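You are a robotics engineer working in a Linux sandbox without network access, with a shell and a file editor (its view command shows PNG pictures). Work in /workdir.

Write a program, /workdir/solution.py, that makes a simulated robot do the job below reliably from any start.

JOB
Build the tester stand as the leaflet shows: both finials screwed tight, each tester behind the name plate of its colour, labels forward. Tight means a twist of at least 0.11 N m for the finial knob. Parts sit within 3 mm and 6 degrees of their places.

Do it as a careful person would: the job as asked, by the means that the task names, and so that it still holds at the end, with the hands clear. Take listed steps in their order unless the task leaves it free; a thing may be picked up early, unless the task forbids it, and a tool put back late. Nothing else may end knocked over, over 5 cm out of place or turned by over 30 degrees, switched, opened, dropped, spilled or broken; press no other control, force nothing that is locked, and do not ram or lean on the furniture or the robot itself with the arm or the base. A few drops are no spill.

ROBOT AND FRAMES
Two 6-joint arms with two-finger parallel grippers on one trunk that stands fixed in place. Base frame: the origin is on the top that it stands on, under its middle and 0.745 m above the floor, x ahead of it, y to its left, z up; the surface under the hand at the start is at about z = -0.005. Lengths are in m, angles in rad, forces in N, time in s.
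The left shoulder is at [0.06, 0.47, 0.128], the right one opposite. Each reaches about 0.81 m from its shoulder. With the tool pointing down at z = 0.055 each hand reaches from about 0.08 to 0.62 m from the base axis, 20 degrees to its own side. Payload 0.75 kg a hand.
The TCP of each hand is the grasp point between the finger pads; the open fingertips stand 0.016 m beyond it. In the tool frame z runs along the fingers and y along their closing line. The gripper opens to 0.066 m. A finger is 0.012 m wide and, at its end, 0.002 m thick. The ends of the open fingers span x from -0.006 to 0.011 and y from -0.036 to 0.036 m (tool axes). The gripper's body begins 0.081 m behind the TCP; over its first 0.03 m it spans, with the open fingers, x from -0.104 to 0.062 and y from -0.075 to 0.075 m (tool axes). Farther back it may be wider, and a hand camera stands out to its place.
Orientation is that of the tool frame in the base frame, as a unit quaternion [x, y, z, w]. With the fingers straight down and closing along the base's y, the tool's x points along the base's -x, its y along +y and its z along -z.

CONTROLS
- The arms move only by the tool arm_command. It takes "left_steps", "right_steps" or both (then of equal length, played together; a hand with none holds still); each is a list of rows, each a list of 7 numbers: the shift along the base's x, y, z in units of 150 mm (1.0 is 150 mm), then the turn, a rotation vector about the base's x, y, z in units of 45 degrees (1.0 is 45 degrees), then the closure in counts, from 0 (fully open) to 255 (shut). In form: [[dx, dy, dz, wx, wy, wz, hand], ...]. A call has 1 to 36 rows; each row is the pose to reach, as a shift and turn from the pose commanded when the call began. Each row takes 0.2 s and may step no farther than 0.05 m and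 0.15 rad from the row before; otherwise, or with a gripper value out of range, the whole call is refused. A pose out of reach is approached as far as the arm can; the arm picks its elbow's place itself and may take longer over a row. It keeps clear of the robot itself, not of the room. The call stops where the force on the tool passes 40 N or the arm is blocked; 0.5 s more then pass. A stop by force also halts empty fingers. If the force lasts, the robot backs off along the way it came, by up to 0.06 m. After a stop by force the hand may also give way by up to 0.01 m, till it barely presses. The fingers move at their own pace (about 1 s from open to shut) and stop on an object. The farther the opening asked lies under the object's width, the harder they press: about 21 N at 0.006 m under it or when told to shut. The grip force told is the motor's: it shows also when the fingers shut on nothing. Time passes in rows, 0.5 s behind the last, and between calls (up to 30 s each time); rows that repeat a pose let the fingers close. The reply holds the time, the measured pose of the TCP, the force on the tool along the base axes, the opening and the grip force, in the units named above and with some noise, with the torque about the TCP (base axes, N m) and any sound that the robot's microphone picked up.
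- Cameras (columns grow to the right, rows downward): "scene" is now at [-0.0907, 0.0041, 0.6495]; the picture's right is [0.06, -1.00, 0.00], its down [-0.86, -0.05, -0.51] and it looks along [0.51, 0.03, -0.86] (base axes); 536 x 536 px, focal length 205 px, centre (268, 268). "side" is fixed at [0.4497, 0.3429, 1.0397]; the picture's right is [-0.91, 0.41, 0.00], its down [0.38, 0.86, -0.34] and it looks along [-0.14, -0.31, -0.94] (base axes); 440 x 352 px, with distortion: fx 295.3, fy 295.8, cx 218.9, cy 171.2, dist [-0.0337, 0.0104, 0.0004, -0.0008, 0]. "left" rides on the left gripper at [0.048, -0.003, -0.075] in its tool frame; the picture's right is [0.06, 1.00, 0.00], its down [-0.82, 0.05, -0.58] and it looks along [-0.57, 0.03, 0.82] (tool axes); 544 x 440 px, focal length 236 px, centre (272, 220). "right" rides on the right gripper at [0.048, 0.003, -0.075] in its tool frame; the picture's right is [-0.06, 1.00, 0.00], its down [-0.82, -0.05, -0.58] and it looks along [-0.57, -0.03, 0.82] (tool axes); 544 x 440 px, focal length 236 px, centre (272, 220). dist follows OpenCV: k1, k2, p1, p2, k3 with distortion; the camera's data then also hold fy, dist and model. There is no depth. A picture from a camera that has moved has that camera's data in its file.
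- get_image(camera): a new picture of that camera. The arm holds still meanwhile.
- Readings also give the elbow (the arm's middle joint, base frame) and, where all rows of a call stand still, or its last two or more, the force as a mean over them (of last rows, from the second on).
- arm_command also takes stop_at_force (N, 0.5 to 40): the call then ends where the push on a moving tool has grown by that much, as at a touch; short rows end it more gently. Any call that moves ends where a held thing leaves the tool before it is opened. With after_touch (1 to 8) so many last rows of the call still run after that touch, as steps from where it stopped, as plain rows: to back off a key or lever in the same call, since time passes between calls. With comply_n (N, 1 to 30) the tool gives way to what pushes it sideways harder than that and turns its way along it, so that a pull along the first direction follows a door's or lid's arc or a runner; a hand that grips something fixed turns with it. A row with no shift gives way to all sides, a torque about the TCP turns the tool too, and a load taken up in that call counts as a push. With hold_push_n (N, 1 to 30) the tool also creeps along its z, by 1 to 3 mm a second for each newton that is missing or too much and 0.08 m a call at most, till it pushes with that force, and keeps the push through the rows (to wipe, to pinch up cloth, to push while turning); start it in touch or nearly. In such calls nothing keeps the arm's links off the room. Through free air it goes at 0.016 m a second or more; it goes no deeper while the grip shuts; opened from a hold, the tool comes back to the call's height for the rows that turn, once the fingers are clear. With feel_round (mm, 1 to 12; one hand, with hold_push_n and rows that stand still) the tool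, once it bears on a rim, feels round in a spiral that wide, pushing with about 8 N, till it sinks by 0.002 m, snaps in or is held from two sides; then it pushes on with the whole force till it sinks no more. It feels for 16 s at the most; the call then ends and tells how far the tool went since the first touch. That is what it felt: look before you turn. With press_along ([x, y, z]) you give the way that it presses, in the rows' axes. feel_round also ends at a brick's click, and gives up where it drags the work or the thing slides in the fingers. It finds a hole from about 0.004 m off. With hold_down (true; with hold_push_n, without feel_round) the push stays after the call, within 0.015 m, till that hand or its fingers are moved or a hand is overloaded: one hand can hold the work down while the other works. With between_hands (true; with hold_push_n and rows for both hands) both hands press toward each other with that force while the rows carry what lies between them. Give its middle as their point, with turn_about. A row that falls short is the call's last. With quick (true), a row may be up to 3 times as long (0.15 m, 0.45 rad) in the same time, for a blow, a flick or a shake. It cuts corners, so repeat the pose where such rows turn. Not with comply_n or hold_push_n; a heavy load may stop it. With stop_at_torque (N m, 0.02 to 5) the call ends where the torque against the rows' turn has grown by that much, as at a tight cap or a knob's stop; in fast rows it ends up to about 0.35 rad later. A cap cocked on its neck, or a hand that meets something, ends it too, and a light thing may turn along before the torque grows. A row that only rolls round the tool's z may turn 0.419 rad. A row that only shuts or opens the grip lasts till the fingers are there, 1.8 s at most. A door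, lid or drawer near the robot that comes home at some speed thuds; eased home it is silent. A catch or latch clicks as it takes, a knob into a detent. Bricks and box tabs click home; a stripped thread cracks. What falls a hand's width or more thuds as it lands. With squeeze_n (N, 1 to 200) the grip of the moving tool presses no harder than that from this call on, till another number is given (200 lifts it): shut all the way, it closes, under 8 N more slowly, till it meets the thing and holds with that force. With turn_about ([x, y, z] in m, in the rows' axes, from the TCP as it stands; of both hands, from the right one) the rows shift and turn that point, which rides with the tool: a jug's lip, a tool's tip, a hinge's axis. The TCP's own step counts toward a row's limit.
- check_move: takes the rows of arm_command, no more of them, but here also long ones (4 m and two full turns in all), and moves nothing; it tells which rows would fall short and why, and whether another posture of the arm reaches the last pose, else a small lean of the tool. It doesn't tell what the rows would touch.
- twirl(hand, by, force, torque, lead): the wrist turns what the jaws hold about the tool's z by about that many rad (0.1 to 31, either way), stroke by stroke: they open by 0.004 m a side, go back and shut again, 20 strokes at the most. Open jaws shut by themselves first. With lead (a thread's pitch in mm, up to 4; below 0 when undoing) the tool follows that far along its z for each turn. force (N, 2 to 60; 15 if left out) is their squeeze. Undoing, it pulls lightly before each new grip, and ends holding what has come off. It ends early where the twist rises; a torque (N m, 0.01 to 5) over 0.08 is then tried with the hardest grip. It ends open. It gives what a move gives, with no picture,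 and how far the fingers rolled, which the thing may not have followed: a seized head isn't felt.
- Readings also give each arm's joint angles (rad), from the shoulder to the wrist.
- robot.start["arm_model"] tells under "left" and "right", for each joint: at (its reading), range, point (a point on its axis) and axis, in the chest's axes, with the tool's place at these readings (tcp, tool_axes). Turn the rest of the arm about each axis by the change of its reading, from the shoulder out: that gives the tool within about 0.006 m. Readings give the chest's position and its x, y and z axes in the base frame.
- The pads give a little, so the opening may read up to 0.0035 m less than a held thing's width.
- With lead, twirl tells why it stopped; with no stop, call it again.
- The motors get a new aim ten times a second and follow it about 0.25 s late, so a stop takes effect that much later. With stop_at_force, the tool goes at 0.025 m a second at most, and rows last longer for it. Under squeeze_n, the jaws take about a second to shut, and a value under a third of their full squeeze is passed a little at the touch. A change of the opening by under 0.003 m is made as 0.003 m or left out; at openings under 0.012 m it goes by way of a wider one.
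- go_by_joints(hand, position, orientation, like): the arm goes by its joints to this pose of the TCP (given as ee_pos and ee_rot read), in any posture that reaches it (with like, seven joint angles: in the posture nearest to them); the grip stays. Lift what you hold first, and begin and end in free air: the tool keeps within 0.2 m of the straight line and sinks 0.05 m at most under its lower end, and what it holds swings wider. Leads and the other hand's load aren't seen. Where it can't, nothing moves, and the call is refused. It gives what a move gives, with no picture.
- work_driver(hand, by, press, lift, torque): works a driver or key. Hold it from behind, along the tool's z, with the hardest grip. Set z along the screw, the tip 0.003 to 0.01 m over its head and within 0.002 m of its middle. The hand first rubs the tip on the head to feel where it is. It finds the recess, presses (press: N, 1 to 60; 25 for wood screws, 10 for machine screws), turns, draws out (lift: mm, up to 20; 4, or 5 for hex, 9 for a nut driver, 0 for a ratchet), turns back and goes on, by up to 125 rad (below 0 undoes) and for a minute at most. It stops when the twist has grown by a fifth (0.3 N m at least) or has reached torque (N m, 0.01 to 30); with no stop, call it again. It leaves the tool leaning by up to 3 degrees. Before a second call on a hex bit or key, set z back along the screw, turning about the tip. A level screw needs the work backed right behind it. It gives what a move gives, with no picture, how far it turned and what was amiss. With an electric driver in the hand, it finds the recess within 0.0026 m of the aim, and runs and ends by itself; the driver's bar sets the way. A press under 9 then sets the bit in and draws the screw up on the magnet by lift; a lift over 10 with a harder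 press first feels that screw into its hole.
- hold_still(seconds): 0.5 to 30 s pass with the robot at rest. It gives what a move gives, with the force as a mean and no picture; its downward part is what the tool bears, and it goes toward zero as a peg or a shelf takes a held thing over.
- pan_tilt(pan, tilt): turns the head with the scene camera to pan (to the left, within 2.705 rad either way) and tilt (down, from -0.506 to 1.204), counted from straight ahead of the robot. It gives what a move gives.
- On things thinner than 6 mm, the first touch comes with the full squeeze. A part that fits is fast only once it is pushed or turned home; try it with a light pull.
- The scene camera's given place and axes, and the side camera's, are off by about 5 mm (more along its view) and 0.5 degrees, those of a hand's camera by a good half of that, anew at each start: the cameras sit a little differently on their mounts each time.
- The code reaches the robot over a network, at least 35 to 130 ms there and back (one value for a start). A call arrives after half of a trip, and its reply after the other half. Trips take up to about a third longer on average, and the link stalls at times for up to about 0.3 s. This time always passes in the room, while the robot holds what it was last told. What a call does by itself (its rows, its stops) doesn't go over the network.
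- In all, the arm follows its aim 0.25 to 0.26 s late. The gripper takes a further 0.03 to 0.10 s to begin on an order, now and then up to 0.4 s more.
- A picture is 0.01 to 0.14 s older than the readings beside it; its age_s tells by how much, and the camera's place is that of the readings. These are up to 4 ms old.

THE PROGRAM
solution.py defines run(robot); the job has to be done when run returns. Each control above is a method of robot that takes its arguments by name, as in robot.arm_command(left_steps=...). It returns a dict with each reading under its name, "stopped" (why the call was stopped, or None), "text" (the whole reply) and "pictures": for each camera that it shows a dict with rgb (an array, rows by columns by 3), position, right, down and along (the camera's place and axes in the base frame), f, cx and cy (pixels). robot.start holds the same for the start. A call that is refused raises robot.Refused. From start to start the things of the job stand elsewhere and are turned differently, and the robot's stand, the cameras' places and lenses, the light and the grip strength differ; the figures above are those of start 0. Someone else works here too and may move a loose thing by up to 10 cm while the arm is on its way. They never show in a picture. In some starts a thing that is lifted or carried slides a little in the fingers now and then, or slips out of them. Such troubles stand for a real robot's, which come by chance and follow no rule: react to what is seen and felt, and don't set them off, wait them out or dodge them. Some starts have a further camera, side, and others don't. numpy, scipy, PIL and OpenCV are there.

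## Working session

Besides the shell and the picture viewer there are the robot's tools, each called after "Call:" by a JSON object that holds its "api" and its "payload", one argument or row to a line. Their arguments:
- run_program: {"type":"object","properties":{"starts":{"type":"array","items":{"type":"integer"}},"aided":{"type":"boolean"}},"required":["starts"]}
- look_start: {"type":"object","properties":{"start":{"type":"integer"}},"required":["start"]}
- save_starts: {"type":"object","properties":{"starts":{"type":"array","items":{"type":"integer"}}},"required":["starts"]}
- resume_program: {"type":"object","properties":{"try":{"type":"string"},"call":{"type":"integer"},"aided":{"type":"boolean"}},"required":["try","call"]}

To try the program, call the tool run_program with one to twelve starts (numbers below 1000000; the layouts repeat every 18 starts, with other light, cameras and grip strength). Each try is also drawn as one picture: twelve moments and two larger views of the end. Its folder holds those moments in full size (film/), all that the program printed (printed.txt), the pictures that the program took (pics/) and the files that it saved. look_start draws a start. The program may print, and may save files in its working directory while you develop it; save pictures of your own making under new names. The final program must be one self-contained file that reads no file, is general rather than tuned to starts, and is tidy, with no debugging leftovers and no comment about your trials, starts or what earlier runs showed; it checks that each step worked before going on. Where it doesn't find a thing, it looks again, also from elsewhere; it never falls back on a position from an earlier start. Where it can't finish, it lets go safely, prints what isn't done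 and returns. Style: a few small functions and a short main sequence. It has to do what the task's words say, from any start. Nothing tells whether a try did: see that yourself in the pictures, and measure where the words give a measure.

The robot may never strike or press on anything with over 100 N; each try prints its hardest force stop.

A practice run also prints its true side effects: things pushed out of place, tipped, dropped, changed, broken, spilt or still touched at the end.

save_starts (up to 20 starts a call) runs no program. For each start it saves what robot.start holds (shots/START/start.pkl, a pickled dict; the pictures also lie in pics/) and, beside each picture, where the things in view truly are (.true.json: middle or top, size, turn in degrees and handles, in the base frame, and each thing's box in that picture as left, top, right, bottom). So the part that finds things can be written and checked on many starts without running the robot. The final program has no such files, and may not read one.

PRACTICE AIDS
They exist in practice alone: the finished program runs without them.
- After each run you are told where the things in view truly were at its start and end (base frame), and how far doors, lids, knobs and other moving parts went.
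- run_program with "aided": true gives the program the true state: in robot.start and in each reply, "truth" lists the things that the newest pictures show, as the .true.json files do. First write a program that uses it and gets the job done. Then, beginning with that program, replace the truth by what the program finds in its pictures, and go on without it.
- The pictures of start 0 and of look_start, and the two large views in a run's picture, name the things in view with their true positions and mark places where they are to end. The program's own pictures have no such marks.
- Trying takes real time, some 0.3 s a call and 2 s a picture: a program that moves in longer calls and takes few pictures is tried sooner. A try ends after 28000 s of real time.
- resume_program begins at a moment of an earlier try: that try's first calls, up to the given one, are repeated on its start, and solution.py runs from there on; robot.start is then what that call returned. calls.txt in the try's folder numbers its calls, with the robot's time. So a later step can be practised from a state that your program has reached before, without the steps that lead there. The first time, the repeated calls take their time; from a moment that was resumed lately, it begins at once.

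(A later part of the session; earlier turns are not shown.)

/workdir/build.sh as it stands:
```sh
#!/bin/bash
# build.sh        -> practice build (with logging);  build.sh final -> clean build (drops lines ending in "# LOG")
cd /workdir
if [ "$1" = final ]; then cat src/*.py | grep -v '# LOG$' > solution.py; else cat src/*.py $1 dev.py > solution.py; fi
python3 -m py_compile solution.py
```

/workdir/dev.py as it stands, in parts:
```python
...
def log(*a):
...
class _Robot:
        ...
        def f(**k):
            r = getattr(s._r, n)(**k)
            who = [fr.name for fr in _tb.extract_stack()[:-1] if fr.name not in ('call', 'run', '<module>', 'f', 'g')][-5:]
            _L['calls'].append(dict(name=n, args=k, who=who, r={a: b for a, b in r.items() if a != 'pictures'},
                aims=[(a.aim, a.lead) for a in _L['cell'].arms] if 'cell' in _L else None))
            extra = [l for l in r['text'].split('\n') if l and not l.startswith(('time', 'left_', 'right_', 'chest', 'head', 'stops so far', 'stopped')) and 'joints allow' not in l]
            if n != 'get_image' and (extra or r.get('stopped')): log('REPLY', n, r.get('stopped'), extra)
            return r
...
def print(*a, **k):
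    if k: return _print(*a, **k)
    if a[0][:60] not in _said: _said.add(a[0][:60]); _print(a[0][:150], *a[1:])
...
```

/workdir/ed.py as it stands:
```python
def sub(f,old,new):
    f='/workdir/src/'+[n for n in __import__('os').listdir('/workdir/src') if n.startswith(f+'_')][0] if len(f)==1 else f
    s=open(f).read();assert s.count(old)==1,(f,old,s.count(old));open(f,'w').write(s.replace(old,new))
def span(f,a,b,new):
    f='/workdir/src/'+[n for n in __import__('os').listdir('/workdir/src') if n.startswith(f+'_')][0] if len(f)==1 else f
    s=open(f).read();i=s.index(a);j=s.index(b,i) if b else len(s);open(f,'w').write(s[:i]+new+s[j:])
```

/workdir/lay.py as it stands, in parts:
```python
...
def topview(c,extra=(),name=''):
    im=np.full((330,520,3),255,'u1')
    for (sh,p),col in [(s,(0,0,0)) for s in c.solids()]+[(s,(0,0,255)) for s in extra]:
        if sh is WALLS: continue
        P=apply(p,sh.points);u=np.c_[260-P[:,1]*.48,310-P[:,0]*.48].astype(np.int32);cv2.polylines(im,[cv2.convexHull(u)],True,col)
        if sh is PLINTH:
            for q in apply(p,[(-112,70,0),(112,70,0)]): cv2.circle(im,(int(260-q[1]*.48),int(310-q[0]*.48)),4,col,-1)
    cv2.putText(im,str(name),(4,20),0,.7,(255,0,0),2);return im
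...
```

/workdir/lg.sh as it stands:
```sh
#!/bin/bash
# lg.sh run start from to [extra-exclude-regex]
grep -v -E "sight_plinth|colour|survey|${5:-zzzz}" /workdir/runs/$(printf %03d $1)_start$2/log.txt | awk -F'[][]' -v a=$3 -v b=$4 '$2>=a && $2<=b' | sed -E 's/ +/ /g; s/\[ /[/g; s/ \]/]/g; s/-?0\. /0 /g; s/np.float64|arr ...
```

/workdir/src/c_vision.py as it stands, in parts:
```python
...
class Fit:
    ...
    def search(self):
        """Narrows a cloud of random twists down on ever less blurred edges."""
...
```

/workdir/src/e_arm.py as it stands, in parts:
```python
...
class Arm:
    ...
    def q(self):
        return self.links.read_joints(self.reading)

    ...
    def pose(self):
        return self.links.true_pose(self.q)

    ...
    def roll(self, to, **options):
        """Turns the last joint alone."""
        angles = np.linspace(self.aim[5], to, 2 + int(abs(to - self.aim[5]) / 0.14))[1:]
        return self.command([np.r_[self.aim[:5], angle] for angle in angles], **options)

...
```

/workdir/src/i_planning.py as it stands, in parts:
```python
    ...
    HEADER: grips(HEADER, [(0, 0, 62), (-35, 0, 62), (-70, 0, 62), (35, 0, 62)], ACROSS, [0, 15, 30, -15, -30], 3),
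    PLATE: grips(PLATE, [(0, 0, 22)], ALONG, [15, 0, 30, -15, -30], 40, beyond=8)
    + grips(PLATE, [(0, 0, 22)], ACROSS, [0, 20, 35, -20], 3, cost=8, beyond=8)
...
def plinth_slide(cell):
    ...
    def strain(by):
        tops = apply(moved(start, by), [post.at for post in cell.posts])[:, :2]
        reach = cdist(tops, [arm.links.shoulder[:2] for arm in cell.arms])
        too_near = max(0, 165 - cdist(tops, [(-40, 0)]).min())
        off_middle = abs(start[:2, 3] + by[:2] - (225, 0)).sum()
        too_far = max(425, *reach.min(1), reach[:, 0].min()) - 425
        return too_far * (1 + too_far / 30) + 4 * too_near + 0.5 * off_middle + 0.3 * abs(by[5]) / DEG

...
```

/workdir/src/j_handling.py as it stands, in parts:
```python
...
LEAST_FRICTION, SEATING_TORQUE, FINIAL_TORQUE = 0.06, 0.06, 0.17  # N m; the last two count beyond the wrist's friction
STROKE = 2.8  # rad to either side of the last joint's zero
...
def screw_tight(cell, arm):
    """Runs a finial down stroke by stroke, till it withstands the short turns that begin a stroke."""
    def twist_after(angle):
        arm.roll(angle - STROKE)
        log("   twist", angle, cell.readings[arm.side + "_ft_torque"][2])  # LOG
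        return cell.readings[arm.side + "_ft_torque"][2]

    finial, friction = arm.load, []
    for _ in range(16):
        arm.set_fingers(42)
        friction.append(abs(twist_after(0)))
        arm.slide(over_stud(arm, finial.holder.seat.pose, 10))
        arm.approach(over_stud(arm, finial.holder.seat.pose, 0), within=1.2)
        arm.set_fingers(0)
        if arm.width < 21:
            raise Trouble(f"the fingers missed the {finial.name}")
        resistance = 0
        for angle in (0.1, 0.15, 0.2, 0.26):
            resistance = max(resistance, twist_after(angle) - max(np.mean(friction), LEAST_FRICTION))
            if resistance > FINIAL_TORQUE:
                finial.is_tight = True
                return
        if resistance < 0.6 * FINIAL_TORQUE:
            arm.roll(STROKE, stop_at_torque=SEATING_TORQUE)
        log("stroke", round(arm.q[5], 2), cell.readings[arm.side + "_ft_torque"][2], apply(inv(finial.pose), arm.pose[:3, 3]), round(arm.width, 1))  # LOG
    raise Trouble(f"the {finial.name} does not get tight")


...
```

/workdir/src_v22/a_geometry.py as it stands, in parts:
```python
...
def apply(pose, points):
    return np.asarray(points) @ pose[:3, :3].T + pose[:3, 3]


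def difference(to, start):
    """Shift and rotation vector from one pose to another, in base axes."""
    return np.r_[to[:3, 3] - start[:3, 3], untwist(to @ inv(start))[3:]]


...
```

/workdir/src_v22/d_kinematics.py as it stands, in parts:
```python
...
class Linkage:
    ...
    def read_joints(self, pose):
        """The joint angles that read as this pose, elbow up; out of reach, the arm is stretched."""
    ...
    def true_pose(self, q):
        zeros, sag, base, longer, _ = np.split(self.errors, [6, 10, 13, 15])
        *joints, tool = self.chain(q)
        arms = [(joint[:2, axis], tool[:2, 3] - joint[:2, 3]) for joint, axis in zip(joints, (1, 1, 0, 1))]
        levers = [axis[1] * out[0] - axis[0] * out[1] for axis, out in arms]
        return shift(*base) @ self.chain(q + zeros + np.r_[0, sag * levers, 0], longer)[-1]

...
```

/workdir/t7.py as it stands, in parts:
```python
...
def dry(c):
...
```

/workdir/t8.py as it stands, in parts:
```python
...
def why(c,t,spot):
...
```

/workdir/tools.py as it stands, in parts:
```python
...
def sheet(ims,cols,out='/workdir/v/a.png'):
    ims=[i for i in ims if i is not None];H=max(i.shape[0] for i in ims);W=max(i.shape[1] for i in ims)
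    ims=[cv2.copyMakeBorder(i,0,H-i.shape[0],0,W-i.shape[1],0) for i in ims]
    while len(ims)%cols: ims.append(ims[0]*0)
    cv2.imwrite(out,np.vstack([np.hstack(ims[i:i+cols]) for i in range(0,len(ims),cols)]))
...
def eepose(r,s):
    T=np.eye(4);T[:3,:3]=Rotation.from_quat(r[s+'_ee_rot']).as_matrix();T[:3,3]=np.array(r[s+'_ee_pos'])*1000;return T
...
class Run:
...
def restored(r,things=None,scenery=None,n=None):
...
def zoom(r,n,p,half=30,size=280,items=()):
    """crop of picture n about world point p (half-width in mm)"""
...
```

```bash
cd /workdir && cat > t49.py <<'EOF'
# t49.py run start name call [seat]: why no grip in the state at a call
from t8 import *
r=Run(*sys.argv[1:3]);c=restored(r);st=[s for s in r.states if s[0]<=int(sys.argv[4])][-1]
for t,(p,s,h,ti) in zip(c.things,st[2]): t.pose,t.sunk,t.holder,t.is_tight=p,s,(None if h is None else c.things[h]),ti
t=[t for t in c.things if sys.argv[3] in t.name][0];sp=t.seat if len(sys.argv)>5 else t.spot
for x in sorted(why(c,t,sp),key=lambda x:-x[6]-5*sum(x[3]))[:14]: print(x[0],x[1][1:],''.join('xo'[bool(b)] for b in x[3]),*x[4:])
sheet([topview(c,[(t.shape,sp.pose)])],1)
EOF
python3 t49.py 27 55 "blue p" 900 seat
```

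```text
l (15, 40, 90) ooo [-1.53  0.47  1.24  0.26  1.42 -1.54] -3.5 2.8 ('PALM', 'HEADER', 0)
r (15, 40, 90) ooo [ 1.49  0.35  1.43 -0.21  1.38  1.6 ] -3.5 2.3 ('PALM', 'HEADER', 0)
r (0, 40, 270) ooo [ 1.36  0.38  1.36  0.05  1.43 -1.73] 1.8 2.1 ('PALM', 'HEADER', 2)
l (0, 40, 270) ooo [-1.4   0.48  1.18 -0.01  1.45  1.77] 1.8 1.4 ('PALM', 'HEADER', 2)
l (30, 40, 90) ooo [-1.64  0.49  1.28  0.52  1.43 -1.7 ] 1.2 0.8 ('LOWER_LINK', 'POLE', 1)
r (0, 3, 0) ooo [1.36 0.38 1.36 0.05 1.43 2.98] 0.1 -0.2 ('PALM', 'HEADER', 0)
r (0, 3, 180) ooo [ 1.36  0.38  1.36  0.05  1.43 -0.16] 0.1 -0.2 ('PALM', 'HEADER', 0)
l (0, 3, 0) ooo [-1.4   0.48  1.18 -0.01  1.45  0.2 ] 0.1 -0.5 ('FINGER', 'HEADER', 1)
l (0, 3, 180) ooo [-1.4   0.48  1.18 -0.01  1.45 -2.95] 0.1 -0.7 ('FINGER', 'HEADER', 1)
l (-15, 40, 270) ooo [-1.53  0.47  1.24  0.26  1.42  1.61] -5.4 -3.7 ('PALM', 'POLE', 0)
r (30, 40, 90) ooo [ 1.62  0.37  1.48 -0.48  1.38  1.8 ] 1.2 -3.7 ('LOWER_LINK', 'POLE', 1)
r (-15, 40, 270) ooo [ 1.49  0.35  1.43 -0.21  1.38 -1.54] -5.4 -4.7 ('PALM', 'POLE', 0)
r (-20, 3, 0) ooo [1.31 0.13 1.76 0.16 0.94 2.88] 0.3 -6.5 ('PALM', 'HEADER', 2)
r (20, 3, 180) ooo [ 1.31  0.13  1.76  0.16  0.94 -0.26] 0.3 -6.5 ('PALM', 'HEADER', 2)
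```

```bash
cd /workdir && cat t7.py | cut -c1-260 | head -40
```

```text
# offline dry run of the planner on layouts (truth + rough finial places)
from lay import *
import time,tools
FIN={0:[(379,-286,1),(172,-269,1)],3:[(244,-121,1),(258,-333,1)],5:[(296,-149,-1),(266,-408,1)],1:[(174,-265,-1),(201,-452,1)],4:[(290,-140,1),(359,-342,1)],14:[(257,-178,1),(300,-375,1)]}
PIX={2:[(699,269,1),(743,217,1)],10:[(179,533,-1),(293,607,1)],15:[(686,645,-1),(843,608,1)],17:[(1234,600,1),(1374,653,1)]}
def prepared(k):
    c=cached(k);m=dict(c.scenery)[MATS['right']]
    F=FIN.get(k) or [(*apply(m,p)[:2],1) for p in((-80,-90,0),(70,-80,0))]
    if k in PIX:
        p=c.readings['pictures']['scene'];v=View(p,camera_pose(p));F=[(*onplane(v,(220+u%520/2,200+w%360/2),c.table+15)[:2],s) for u,w,s in PIX[k]]
    for t,(x,y,s) in zip(c.finials,F): t.pose=shift(x,y,surface_height(c,circle(x,y,0,8*(s>0))).max())@resting(FINIAL,turn(x=180*(s<0)))
    return c
def dry(c):
    res=[]
    for i in range(4):
        by=plinth_slide(c)
        if by is None: break
        g=c.plinth.pose=moved(c.plinth.pose,by);res+=[f'plinth {g[:2,3].round()} {heading(g):.0f}']
    for j,t in enumerate(c.finials+c.things[1:]):
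        if t.pose is None: res.append('MISSING '+t.name);t.pose=t.seat.pose;continue
        out=[]
        for i in range(6):
            g=t.seat if j>1 else waiting_spot(c,t)
            if g is None: break
            t.is_tight=True
            if t.is_done: break
            m=plan(c,t,g)
            if m is None and j<2: break
            if m is None: out.append('FAIL(%d,%d)'%(len(ways(c,t,Spot(t.pose,t.sunk,t.holder))),len(ways(c,t,g))));c.move(t,g.pose);t.holder=g.holder;t.sunk=g.depth;break
            c.move(t,m.spot.pose);t.holder=m.spot.holder;t.sunk=m.spot.depth
            out.append(f"{m.arm.side[0]}{m.grip.tilt}w{m.grip.width}k{m.risk:.1f}"+(">%d,%d"%tuple(m.spot.pose[:2,3]) if m.spot.holder is not t.base or not m.spot.depth else ''))
        if out and(j<2 or len(out)!=1 or 'FAIL' in out[0] or m.risk>.35): res.append(t.name.replace('finial of the','fin')+' '+' '.join(out))
    return res
if __name__=='__main__':
    for k in sys.argv[1:]:
        t0=time.time();print(k,' | '.join(dry(prepared(int(k)))),'%.0fs'%(time.time()-t0),flush=True)
```

```bash
cd /workdir && sed -i 's/PLATE: grips(PLATE, \[(0, 0, 22)\], ALONG, \[15, 0, 30, -15, -30\], 40, beyond=8)/PLATE: grips(PLATE, [(0, 0, 22)], ALONG, [15, 7, 0, 30, -7, -15, -30], 40, beyond=8)/' src/i_planning.py && cat > t50.py <<'EOF'
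from t7 import *
import t7
t7.plinth_slide=lambda c:None;t7.waiting_spot=lambda c,t:None
for x in map(int,sys.argv[1:]):
    r=Run(27,55);c=restored(r);st=[s for s in r.states if s[1]=='riser'][0]
    for t,(p,s,h,ti) in zip(c.things,st[2]): t.pose,t.sunk,t.holder,t.is_tight=p,s,(None if h is None else c.things[h]),ti
    c.plinth.pose[0,3]=x
    print(x,' | '.join(dry(c)),flush=True)
EOF
export OMP_NUM_THREADS=1; python3 t50.py 143 175 > o1.txt & python3 t50.py 160 190 > o2.txt; wait; cat o1.txt o2.txt; W=130 ./lg.sh 27 55 1020 1094 "fit |sink|label|colour" | head -30; W=130 ./lg.sh 27 60 255 275 "fit |sink|label|colour"
```

```text
143 purple plate l15w40k0.8>71,-80 r15w40k0.5>73,-155 r-15w40k0.2 | blue plate l-7w40k2.7 | green plate l15w40k0.5 r15w40k0.2 | amber plate l-15w40k9.2>233,223 l30w40k8.9
175 purple plate l-15w40k0.5 r-15w40k0.2 | green plate l-15w40k0.5 r-15w40k0.2
160 purple plate l-7w40k0.5>88,-80 r-7w40k0.2 | green plate l15w40k0.5 r15w40k0.2 | amber plate l-15w40k0.6>233,223 l30w40k0.3
190 purple plate l-15w40k0.5 r-15w40k0.2 | green plate l0w40k0.5 r0w40k0.2
[1020] hover [-0.36 -0.06 14.77 -0.4 -0.12 -0.03]
[1024] sight amber plate aside 1.1 above 8.5 [-0.63 -0.86 8.29 -0.49 -1.23 -0.01]
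[1026] sight amber plate aside 1.6 above 40.1 [-1.54 -0.58 39.9 -0.46 0.04 0.13]
[1032] hover [-0.42 -0.02 12.2 0.32 0.26 0.02]
[1036] sight amber plate aside 1.6 above 9.5 [0.96 -1.29 9.49 -0.02 0.08 -0.2]
[1038] sight amber plate aside 2.4 above 40.4 [1.78 -1.64 40.33 -0.24 0.23 0.07]
[1046] hover [-0.2 -0.97 11.82 -0.25 0.02 0.26]
[1050] sight amber plate aside 4.2 above 9.7 [-0.57 -4.15 9.32 -0.99 -0.54 0.58]
[1052] sight amber plate aside 7.4 above 41.6 [0.98 -7.34 40.92 -1.83 -0.85 1.06]
[1057] hover [0.37 0.01 12.98 0.02 0.15 -0.07]
[1061] sight amber plate aside 2.1 above 9.7 [0.93 1.85 9.68 0.12 -0.06 0.15]
[1063] sight amber plate aside 2.1 above 41.1 [1.09 1.79 41.12 0.01 0.06 0.63]
[1067] hover [-0.39 0.21 14.07 0.17 -0.28 0.11]
[1071] sight amber plate aside 1.3 above 8.4 [-0.9 -0.93 8.28 0.27 -1.67 -0.24]
[1073] sight amber plate aside 1.4 above 39.5 [-1.15 -0.76 39.4 0.2 -0.21 -0.21]
[1079] hover [-0.11 -0.03 12.71 -0.26 0.3 -0.08]
[1083] sight amber plate aside 0.6 above 8.8 [0.06 0.63 8.56 -0.45 -1.83 0.05]
[1085] sight amber plate aside 0.2 above 40.5 [-0.2 0.13 40.17 -0.87 -0.34 -0.11]
[1089] hover [-0.31 0.37 14.28 0.65 -0.16 0.06]
[1093] sight amber plate aside 1.5 above 9.8 [0.74 -1.28 9.65 0.26 -0.46 -0.75]
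[1094] TROUBLE the amber plate does not go in ['assemble', 'bring', 'carry_out', 'transfer', 'insert']
[258] hover [-0.29 -1.78 75.23 -0.13 0.15 -0.22]
[265] sight header card aside 12.5 above 77.2 [6.75 -10.46 57.89 -6.49 -8.11 0.08]
[268] sight header card aside 16.1 above 140.2 [9.33 -13.08 119.75 -6.99 -8.58 0.16]
[270] REPLY arm_command None ['left hand out of reach, approached as far as the arm can: row 1 (row 1: the arm is stretched; short
[270] TROUBLE the left arm did not get there (out of reach) ['insert', 'approach', 'slide', 'follow', 'command']
[274] sight header card aside 5.7 above 36.0 [3.33 4.65 33.09 1.61 0.45 0.08]
```

```bash
cd /workdir && cat > /tmp/e6.py <<'EOF'
from ed import *
sub('i','too_near = max(0, 165 - cdist(tops, [(-40, 0)]).min())','too_near = max(0, 165 - cdist(tops, [(-40, 0)]).min(), 170 - start[0, 3] - by[0])')
EOF
PYTHONPATH=/workdir python3 /tmp/e6.py; cat > t51.py <<'EOF'
import glob,re,sys,numpy as np
from collections import defaultdict
S=defaultdict(list)
for d in sorted(glob.glob('runs/%s*'%sys.argv[1])):
    L=[l for l in open(d+'/log.txt') if re.search(r'\] (hover|sight|gripped|pulled)',l)];seq=[]
    for i,l in enumerate(L):
        if 'gripped' in l: nm=l.split('gripped ')[1].split(' [')[0].split()[-2];k=0
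        if 'hover' in l and i+1<len(L) and 'sight' in L[i+1]:
            v=np.array(l.split('[')[2].split(']')[0].split(),float);nx=[m for m in L[i+1:] if 'sight' not in m][:1]
            S[nm].append((k,np.hypot(*v[:2]),not(nx and 'hover' in nx[0])));k+=1
for nm,v in S.items():
    v=np.array(v);f=v[v[:,0]==0]
    print(nm,len(f),'first ok %.2f'%f[:,2].mean(),'max tries',v[:,0].max()+1,[(lo,int(m.sum()),round(float(f[m,2].mean()),2)) for lo,hi in((0,.6),(.6,1.2),(1.2,9)) for m in[(f[:,1]>=lo)&(f[:,1]<hi)] if m.any()])
EOF
python3 t51.py 027; grep -A3 "left the tool" runs/027_start58/log.txt | grep -v REPLY | cut -c1-150 | head -3; W=130 ./lg.sh 27 58 66 80 "fit |sink|label|colour|REPLY"
```

```text
post 30 first ok 0.93 max tries 2.0 [(0, 17, 0.94), (0.6, 7, 1.0), (1.2, 6, 0.83)]
riser 8 first ok 0.50 max tries 2.0 [(0, 8, 0.5)]
card 9 first ok 0.89 max tries 2.0 [(0, 4, 1.0), (0.6, 2, 1.0), (1.2, 3, 0.67)]
plate 50 first ok 0.80 max tries 12.0 [(0, 38, 0.87), (0.6, 6, 0.5), (1.2, 6, 0.67)]
tester 41 first ok 0.83 max tries 6.0 [(0, 36, 0.83), (0.6, 3, 1.0), (1.2, 2, 0.5)]
cup 13 first ok 0.85 max tries 2.0 [(0, 10, 1.0), (0.6, 1, 1.0), (1.2, 2, 0.0)]
[79] TROUBLE the left arm did not get there (stopped in row 8 (left hand): the held thing left the tool; the commanded pose is now the measured one) [
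[116] fit 232 refit PLINTH q 0.82 n 4522 moved [-2.47 -0.16  0.03 -0.   -0.    0.  ]
[116] fit 233 confirm RISER q 0.83 n 1124 moved [-0.23 -0.36  0.45 -0.14  0.02 -0.03]
[71] at grip [-0.09 0.63 0.8 0.66 0.31 0.09]
[72] gripped plinth 20.8 [-1.29 0.47 0.84 0.65 0.63 0.12]
[74] slid [9.14 9.8 0 0 0 0.5] 1.6 18.8 [6.1, -4.0, -6.3]
[76] slid [11.61 1.1 0 0 0 1.68] 4.0 17.5 [2.1, 11.0, 0.4]
[78] slid [2.86 -1.65 0 0 0 -0.] 4.3 17.5 [7.4, -4.5, -2.9]
[79] TROUBLE the left arm did not get there (stopped in row 8 (left hand): the held thing left the tool; the commanded pose is now
```

```bash
cd /workdir; head -c 900 twirl.txt; cat > t52.py <<'EOF'
# wrist angle and torque near the end of screwing
from tools import *
for d in sorted(glob.glob('runs/%s*'%sys.argv[1])):
    r=Run(int(d[5:8]),d.split('start')[1]);o=[];last=None
    for i,c in enumerate(r.calls):
        if 'twist_after' in c['who']:
            s='right_steps' in c['args'];sd=('left','right')[s];q=r.links[s].read_joints(eepose(c['r'],sd))[5];T=c['r'][sd+'_ft_torque'][2]
            if c['r'][sd+'_gripper_width']>.03: o.append([sd[0]+'f%.2f'%abs(T)]);q0=None
            else:
                if q0 is None: q0=r.links[s].read_joints(eepose(r.calls[i-1]['r'],sd))[5]
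                o[-1].append('%.0f/%.0f'%(100*(q-q0),100*T))
    print(r.k,' | '.join(' '.join(x) for j,x in enumerate(o) if len(x)<5 or j%7 in(5,6) or j==len(o)-1))
EOF
python3 t52.py 027
```

```text
tight
54 rf0.07 | rf0.09 | rf0.08 | rf0.07 8/14 14/10 19/6 25/11 | rf0.09 | rf0.07 | rf0.07 | rf0.08 6/30 | lf0.04 | lf0.08 | lf0.09 | lf0.06 | lf0.04 9/7 15/10 20/10 25/11 | lf0.02 | lf0.06 | lf0.06 8/28
55 lf0.07 | lf0.03 | lf0.07 | lf0.10 9/11 14/11 19/15 25/9 | lf0.09 | lf0.08 | lf0.09 | lf0.08 7/44 | rf0.06 | rf0.07 | rf0.02 | rf0.05 | rf0.05 10/10 14/5 20/10 26/6 | rf0.04 | rf0.06 | rf0.04 7/21 12/36
56 lf0.10 | lf0.10 | lf0.05 | lf0.10 10/12 15/13 20/9 25/14 | lf0.08 | lf0.10 | lf0.10 | lf0.10 7/38 | rf0.10 | rf0.09 | rf0.11 | rf0.07 | rf0.08 9/12 14/13 19/8 25/16 | rf0.07 | rf0.11 | rf0.08 7/52
57 lf0.09 | lf0.08 | lf0.11 | lf0.07 9/11 15/9 20/9 25/7 | lf0.07 | lf0.07 | lf0.08 | lf0.12 9/12 14/12 19/12 25/13 | lf0.09 8/26 | rf0.03 | rf0.04 | rf0.02 | rf0.03 9/9 14/10 20/8 25/12 | rf0.04 | rf0.08 | rf0.07 | rf0.05 7/24
58 lf0.04 | lf0.05 | lf0.07 | lf0.02 9/4 14/9 18/9 24/10 | lf0.08 | lf0.07 | lf0.08 | lf0.04 8/12 14/12 19/15 24/27 | rf0.05 | rf0.09 | rf0.06 | rf0.04 | rf0.06 8/10 14/7 18/8 24/9 | rf0.07 | rf0.05 | rf0.04 | rf0.06 8/21 14/22 19/11 25/14 | rf0.08 8/18 14/16 18/12 25/13 | rf0.06 8/26
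59 lf0.09 | lf0.09 | lf0.04 | lf0.09 10/9 14/7 19/10 26/11 | lf0.05 | lf0.07 | lf0.04 | lf0.09 7/43 | rf0.07 | rf0.09 | rf0.07 | rf0.08 | rf0.04 10/8 14/8 19/10 25/11 | rf0.08 | rf0.04 | rf0.06 9/22 13/22 18/19 23/29
60 rf0.07 | rf0.07 | rf0.09 | rf0.09 9/9 14/8 19/12 25/5 | rf0.09 | rf0.05 | rf0.10 | rf0.09 8/29 | lf0.05 | lf0.04 | lf0.10 | lf0.10 | lf0.08 9/11 14/8 19/10 25/9 | lf0.08 | lf0.06 | lf0.06 7/47
61 lf0.05 | lf0.08 | lf0.03 | lf0.10 8/10 13/9 18/10 24/12 | lf0.09 | lf0.07 | lf0.07 | lf0.09 7/31 | rf0.11 | rf0.03 | rf0.08 | rf0.09 | rf0.08 9/8 14/9 19/13 25/11 | rf0.08 | rf0.05 | rf0.05 7/54
```

```bash
cd /workdir && cat > t53.py <<'EOF'
from tools import *
ims=[]
for k,side in((58,1),(59,1),(56,1)):
    r=Run(27,k);sd=('left','right')[side];I=[i for i,c in enumerate(r.calls) if 'screw_tight' in c['who'] and sd+'_steps' in c['args']]
    ref=r.links[side].true_pose(r.links[side].read_joints(eepose(r.calls[I[-1]]['r'],sd)))
    I=[i for i in I if r.calls[i]['r'][sd+'_gripper_width']<.03][-(19 if k==58 else 9):];print(k)
    for i in I:
        c=r.calls[i]['r'];q=r.links[side].read_joints(eepose(c,sd));p=r.links[side].true_pose(q)
        print(i+1,'q%.2f'%q[5],(p-ref)[:3,3].round(1).tolist(),'w%.1f'%(1000*c[sd+'_gripper_width']),c[sd+'_grasp_force'],c[sd+'_contact_force'],c[sd+'_ft_torque'][2])
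    f=[f for f in r.fits if f['n']>I[-1] and f['shape']=='FINIAL'][0]
    print('foot beyond tcp',apply(inv(ref),f['pose'][:3,3]).round(1))
    ims+=[zoom(r,v,f['pose'][:3,3],28,240) for v,_ in f['views']]
sheet(ims,6)
EOF
python3 t53.py
```

```text
58
590 q-2.80 [-0.1, -0.1, -0.4] w24.4 20.1 [-0.7, -2.6, 0.5] -0.07
591 q-2.72 [0.0, 0.2, -0.4] w24.4 19.6 [0.1, -0.8, 0.6] 0.09
592 q-2.67 [0.2, 0.6, -0.5] w24.4 19.9 [1.9, 2.9, 4.3] 0.09
593 q-2.62 [0.1, 1.1, -0.4] w24.4 20.5 [2.5, 5.4, 7.2] 0.07
594 q-2.56 [-0.5, 1.2, -0.3] w24.4 19.8 [-0.1, -1.8, 0.7] 0.1
595 q0.18 [-2.2, 0.7, -0.8] w24.4 20.0 [-1.4, -4.0, 0.3] 0.1
596 q2.77 [-2.6, 6.8, -1.2] w15.5 20.2 [2.1, 6.3, 2.2] 0.11
605 q-2.81 [0.8, -0.7, -0.6] w24.1 20.4 [3.9, 7.3, 2.6] -0.05
606 q-2.73 [0.5, -0.7, -0.6] w24.4 20.5 [3.1, 7.4, 1.3] 0.21
607 q-2.67 [0.7, -0.6, -0.6] w24.4 20.2 [4.2, 6.9, 1.9] 0.22
608 q-2.62 [-0.2, -1.1, -0.6] w24.1 20.5 [1.1, 2.7, 0.4] 0.11
609 q-2.56 [0.4, -0.5, -0.5] w24.1 19.5 [1.0, 5.2, 1.1] 0.14
614 q-2.80 [-0.1, -0.1, 1.2] w24.1 20.3 [1.5, 2.9, 2.5] -0.04
615 q-2.72 [0.1, -0.1, 1.2] w24.4 20.4 [0.5, 0.3, 1.7] 0.18
616 q-2.67 [0.3, 0.1, 1.2] w24.4 19.7 [2.1, 3.1, 3.9] 0.16
617 q-2.62 [-0.4, -0.3, 1.1] w24.4 19.8 [-0.2, -1.5, 0.2] 0.12
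618 q-2.56 [-0.4, -0.3, 1.1] w24.1 19.9 [-0.2, -1.6, 0.3] 0.13
628 q-2.80 [-0.2, -0.1, 0.0] w24.1 19.3 [1.7, 5.1, 0.5] -0.09
629 q-2.73 [0.0, 0.0, 0.0] w24.4 19.9 [2.3, 4.7, 0.6] 0.26
foot beyond tcp [-0.7  0.2 21.1]
59
534 q-2.61 [0.1, 0.3, -0.4] w24.1 33.1 [3.8, 8.0, 2.8] 0.11
535 q-2.55 [0.1, 0.3, -0.4] w24.1 32.7 [3.0, 4.6, -0.2] 0.13
536 q0.19 [-0.1, -0.7, -0.7] w24.1 32.9 [2.7, 3.2, 0.2] 0.12
537 q1.36 [-0.2, -0.9, -0.8] w24.1 32.8 [-1.3, -1.6, -0.7] -0.15
543 q-2.80 [-0.0, 0.3, 0.2] w24.1 33.1 [1.4, 1.6, 1.8] -0.05
544 q-2.71 [0.0, 0.0, 0.1] w23.8 32.9 [0.2, -1.7, 1.2] 0.22
545 q-2.67 [-0.1, -0.2, -0.0] w23.8 33.2 [-0.8, -1.5, 1.0] 0.22
546 q-2.61 [0.2, 0.0, 0.0] w23.4 32.6 [0.6, 1.3, 1.9] 0.19
547 q-2.57 [0.0, 0.0, 0.0] w23.4 32.8 [0.1, -1.4, 1.1] 0.29
foot beyond tcp [ 0.3  0.  22.7]
56
614 q-2.80 [0.1, -0.1, -1.4] w23.8 33.1 [-1.5, -2.7, -0.2] -0.1
615 q-2.71 [0.1, 0.2, -1.4] w23.8 32.7 [1.0, 1.5, 1.9] 0.1
616 q-2.67 [-0.1, 0.2, -1.4] w23.8 32.8 [0.4, -0.5, 0.7] 0.15
617 q-2.61 [-0.1, 0.4, -1.4] w23.8 33.3 [1.1, -0.6, 1.6] 0.08
618 q-2.55 [-1.0, -0.5, -1.6] w23.8 33.0 [-2.9, -4.0, 0.1] 0.15
619 q0.18 [-1.3, 0.5, -1.7] w23.5 32.4 [-0.2, -0.7, 0.1] 0.13
620 q1.39 [0.1, 2.1, -1.7] w23.5 32.9 [-2.8, -3.4, -2.1] -0.12
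626 q-2.80 [0.5, -0.3, -0.0] w23.5 33.3 [3.8, 6.5, -0.1] 0.0
627 q-2.73 [0.0, 0.0, 0.0] w23.8 32.9 [4.5, 6.0, 0.8] 0.52
foot beyond tcp [ 0.9 -0.5 20.3]
```

```bash
cd /workdir && cat > t53.py <<'EOF'
from tools import *
R=[]
for d in sorted(glob.glob('runs/%s*'%sys.argv[1])):
    if not os.path.exists(d+'/log.pkl'): continue
    r=Run(int(d[5:8]),d.split('start')[1])
    for i,c in enumerate(r.calls[:-1]):
        if 'twist_after' in c['who'] and 'let_go' in r.calls[i+1]['who']:
            side='right_steps' in c['args'];sd=('left','right')[side];c=c['r'];p=r.links[side].true_pose(r.links[side].read_joints(eepose(c,sd)))
            f=[f for f in r.fits if f['n']>i and f['shape']=='FINIAL'][0];o=apply(inv(p),f['pose'][:3,3])
            R.append((o[2],o[0],c[sd+'_grasp_force'],c[sd+'_ft_torque'][2],r.k,difference(f['pose'],f['guess'])[2]))
for x in sorted(R): print('z%.1f x%.1f F%.0f T%.2f s%d dz%.1f'%x,'mu%.2f'%((x[3]-.06)/x[2]/.024),end=' | ')
EOF
python3 t53.py '02[47]'
```

```text
z17.9 x0.1 F33 T0.27 s37 dz1.6 mu0.27 | z18.3 x1.7 F33 T0.38 s56 dz0.6 mu0.40 | z18.4 x-1.6 F32 T0.47 s42 dz1.5 mu0.53 | z18.5 x1.5 F25 T0.30 s54 dz1.1 mu0.41 | z19.2 x1.6 F27 T0.44 s33 dz2.2 mu0.59 | z19.4 x-0.0 F33 T0.24 s57 dz2.4 mu0.23 | z19.9 x-0.3 F32 T0.38 s48 dz2.1 mu0.42 | z20.0 x-0.7 F20 T0.36 s45 dz0.5 mu0.62 | z20.0 x-1.1 F21 T0.24 s40 dz0.6 mu0.35 | z20.2 x-0.5 F33 T0.44 s55 dz1.3 mu0.48 | z20.3 x0.4 F25 T0.28 s54 dz1.4 mu0.37 | z20.3 x0.9 F33 T0.52 s56 dz0.6 mu0.58 | z20.3 x0.1 F33 T0.36 s55 dz1.8 mu0.38 | z20.6 x-0.2 F22 T0.27 s40 dz1.2 mu0.40 | z20.6 x-0.2 F32 T0.41 s42 dz0.9 mu0.45 | z20.7 x0.8 F20 T0.29 s45 dz-0.4 mu0.47 | z20.8 x0.5 F33 T0.33 s36 dz0.7 mu0.34 | z20.8 x-0.7 F32 T0.30 s48 dz1.5 mu0.31 | z21.0 x-0.6 F33 T0.43 s59 dz-0.6 mu0.47 | z21.0 x0.4 F33 T0.45 s38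 dz0.4 mu0.49 | z21.0 x0.5 F33 T0.41 s36 dz0.7 mu0.44 | z21.1 x-0.7 F20 T0.26 s58 dz0.6 mu0.42 | z21.4 x0.0 F33 T0.29 s60 dz0.8 mu0.29 | z21.5 x0.4 F33 T0.54 s61 dz1.3 mu0.60 | z21.6 x-1.0 F20 T0.27 s58 dz-0.5 mu0.44 | z21.6 x-1.7 F33 T0.40 s38 dz0.9 mu0.43 | z21.7 x0.8 F33 T0.47 s60 dz1.1 mu0.52 | z22.1 x-0.4 F33 T0.31 s61 dz-0.4 mu0.32 | z22.7 x0.3 F33 T0.29 s59 dz0.5 mu0.29 | z22.9 x-2.0 F28 T0.29 s33 dz-0.6 mu0.35 | z23.4 x0.3 F33 T0.26 s57 dz-0.4 mu0.25 | 
```

```bash
cd /workdir && cat > /tmp/e7.py <<'EOF'
from ed import *
sub('j','finial, friction = arm.load, []','finial, friction, seems_down = arm.load, [], False')
span('j','        resistance = 0\n','        log("stroke"','''        resistance, was_down, seems_down = 0, seems_down, False
        for angle in np.arange(0.1, 0.64, 0.05):  # the pads bite only once on each facet of the knob
            resistance = max(resistance, twist_after(angle) - max(np.mean(friction), LEAST_FRICTION))
            if resistance > FINIAL_TORQUE:
                finial.is_tight = True
                return
            if angle > 0.22 and resistance < 0.6 * FINIAL_TORQUE and not was_down:
                seems_down = arm.roll(STROKE, stop_at_torque=SEATING_TORQUE) or arm.width < 21
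                break
''')
EOF
PYTHONPATH=/workdir python3 /tmp/e7.py; ./build.sh && OMP_NUM_THREADS=1 python3 smoke.py 18 1 | uniq -c | tail -3
```

```text
      1 The stand is built.
      1 [825] END cpu 129 wall 131 sim 1447 pics 188
      1 
```

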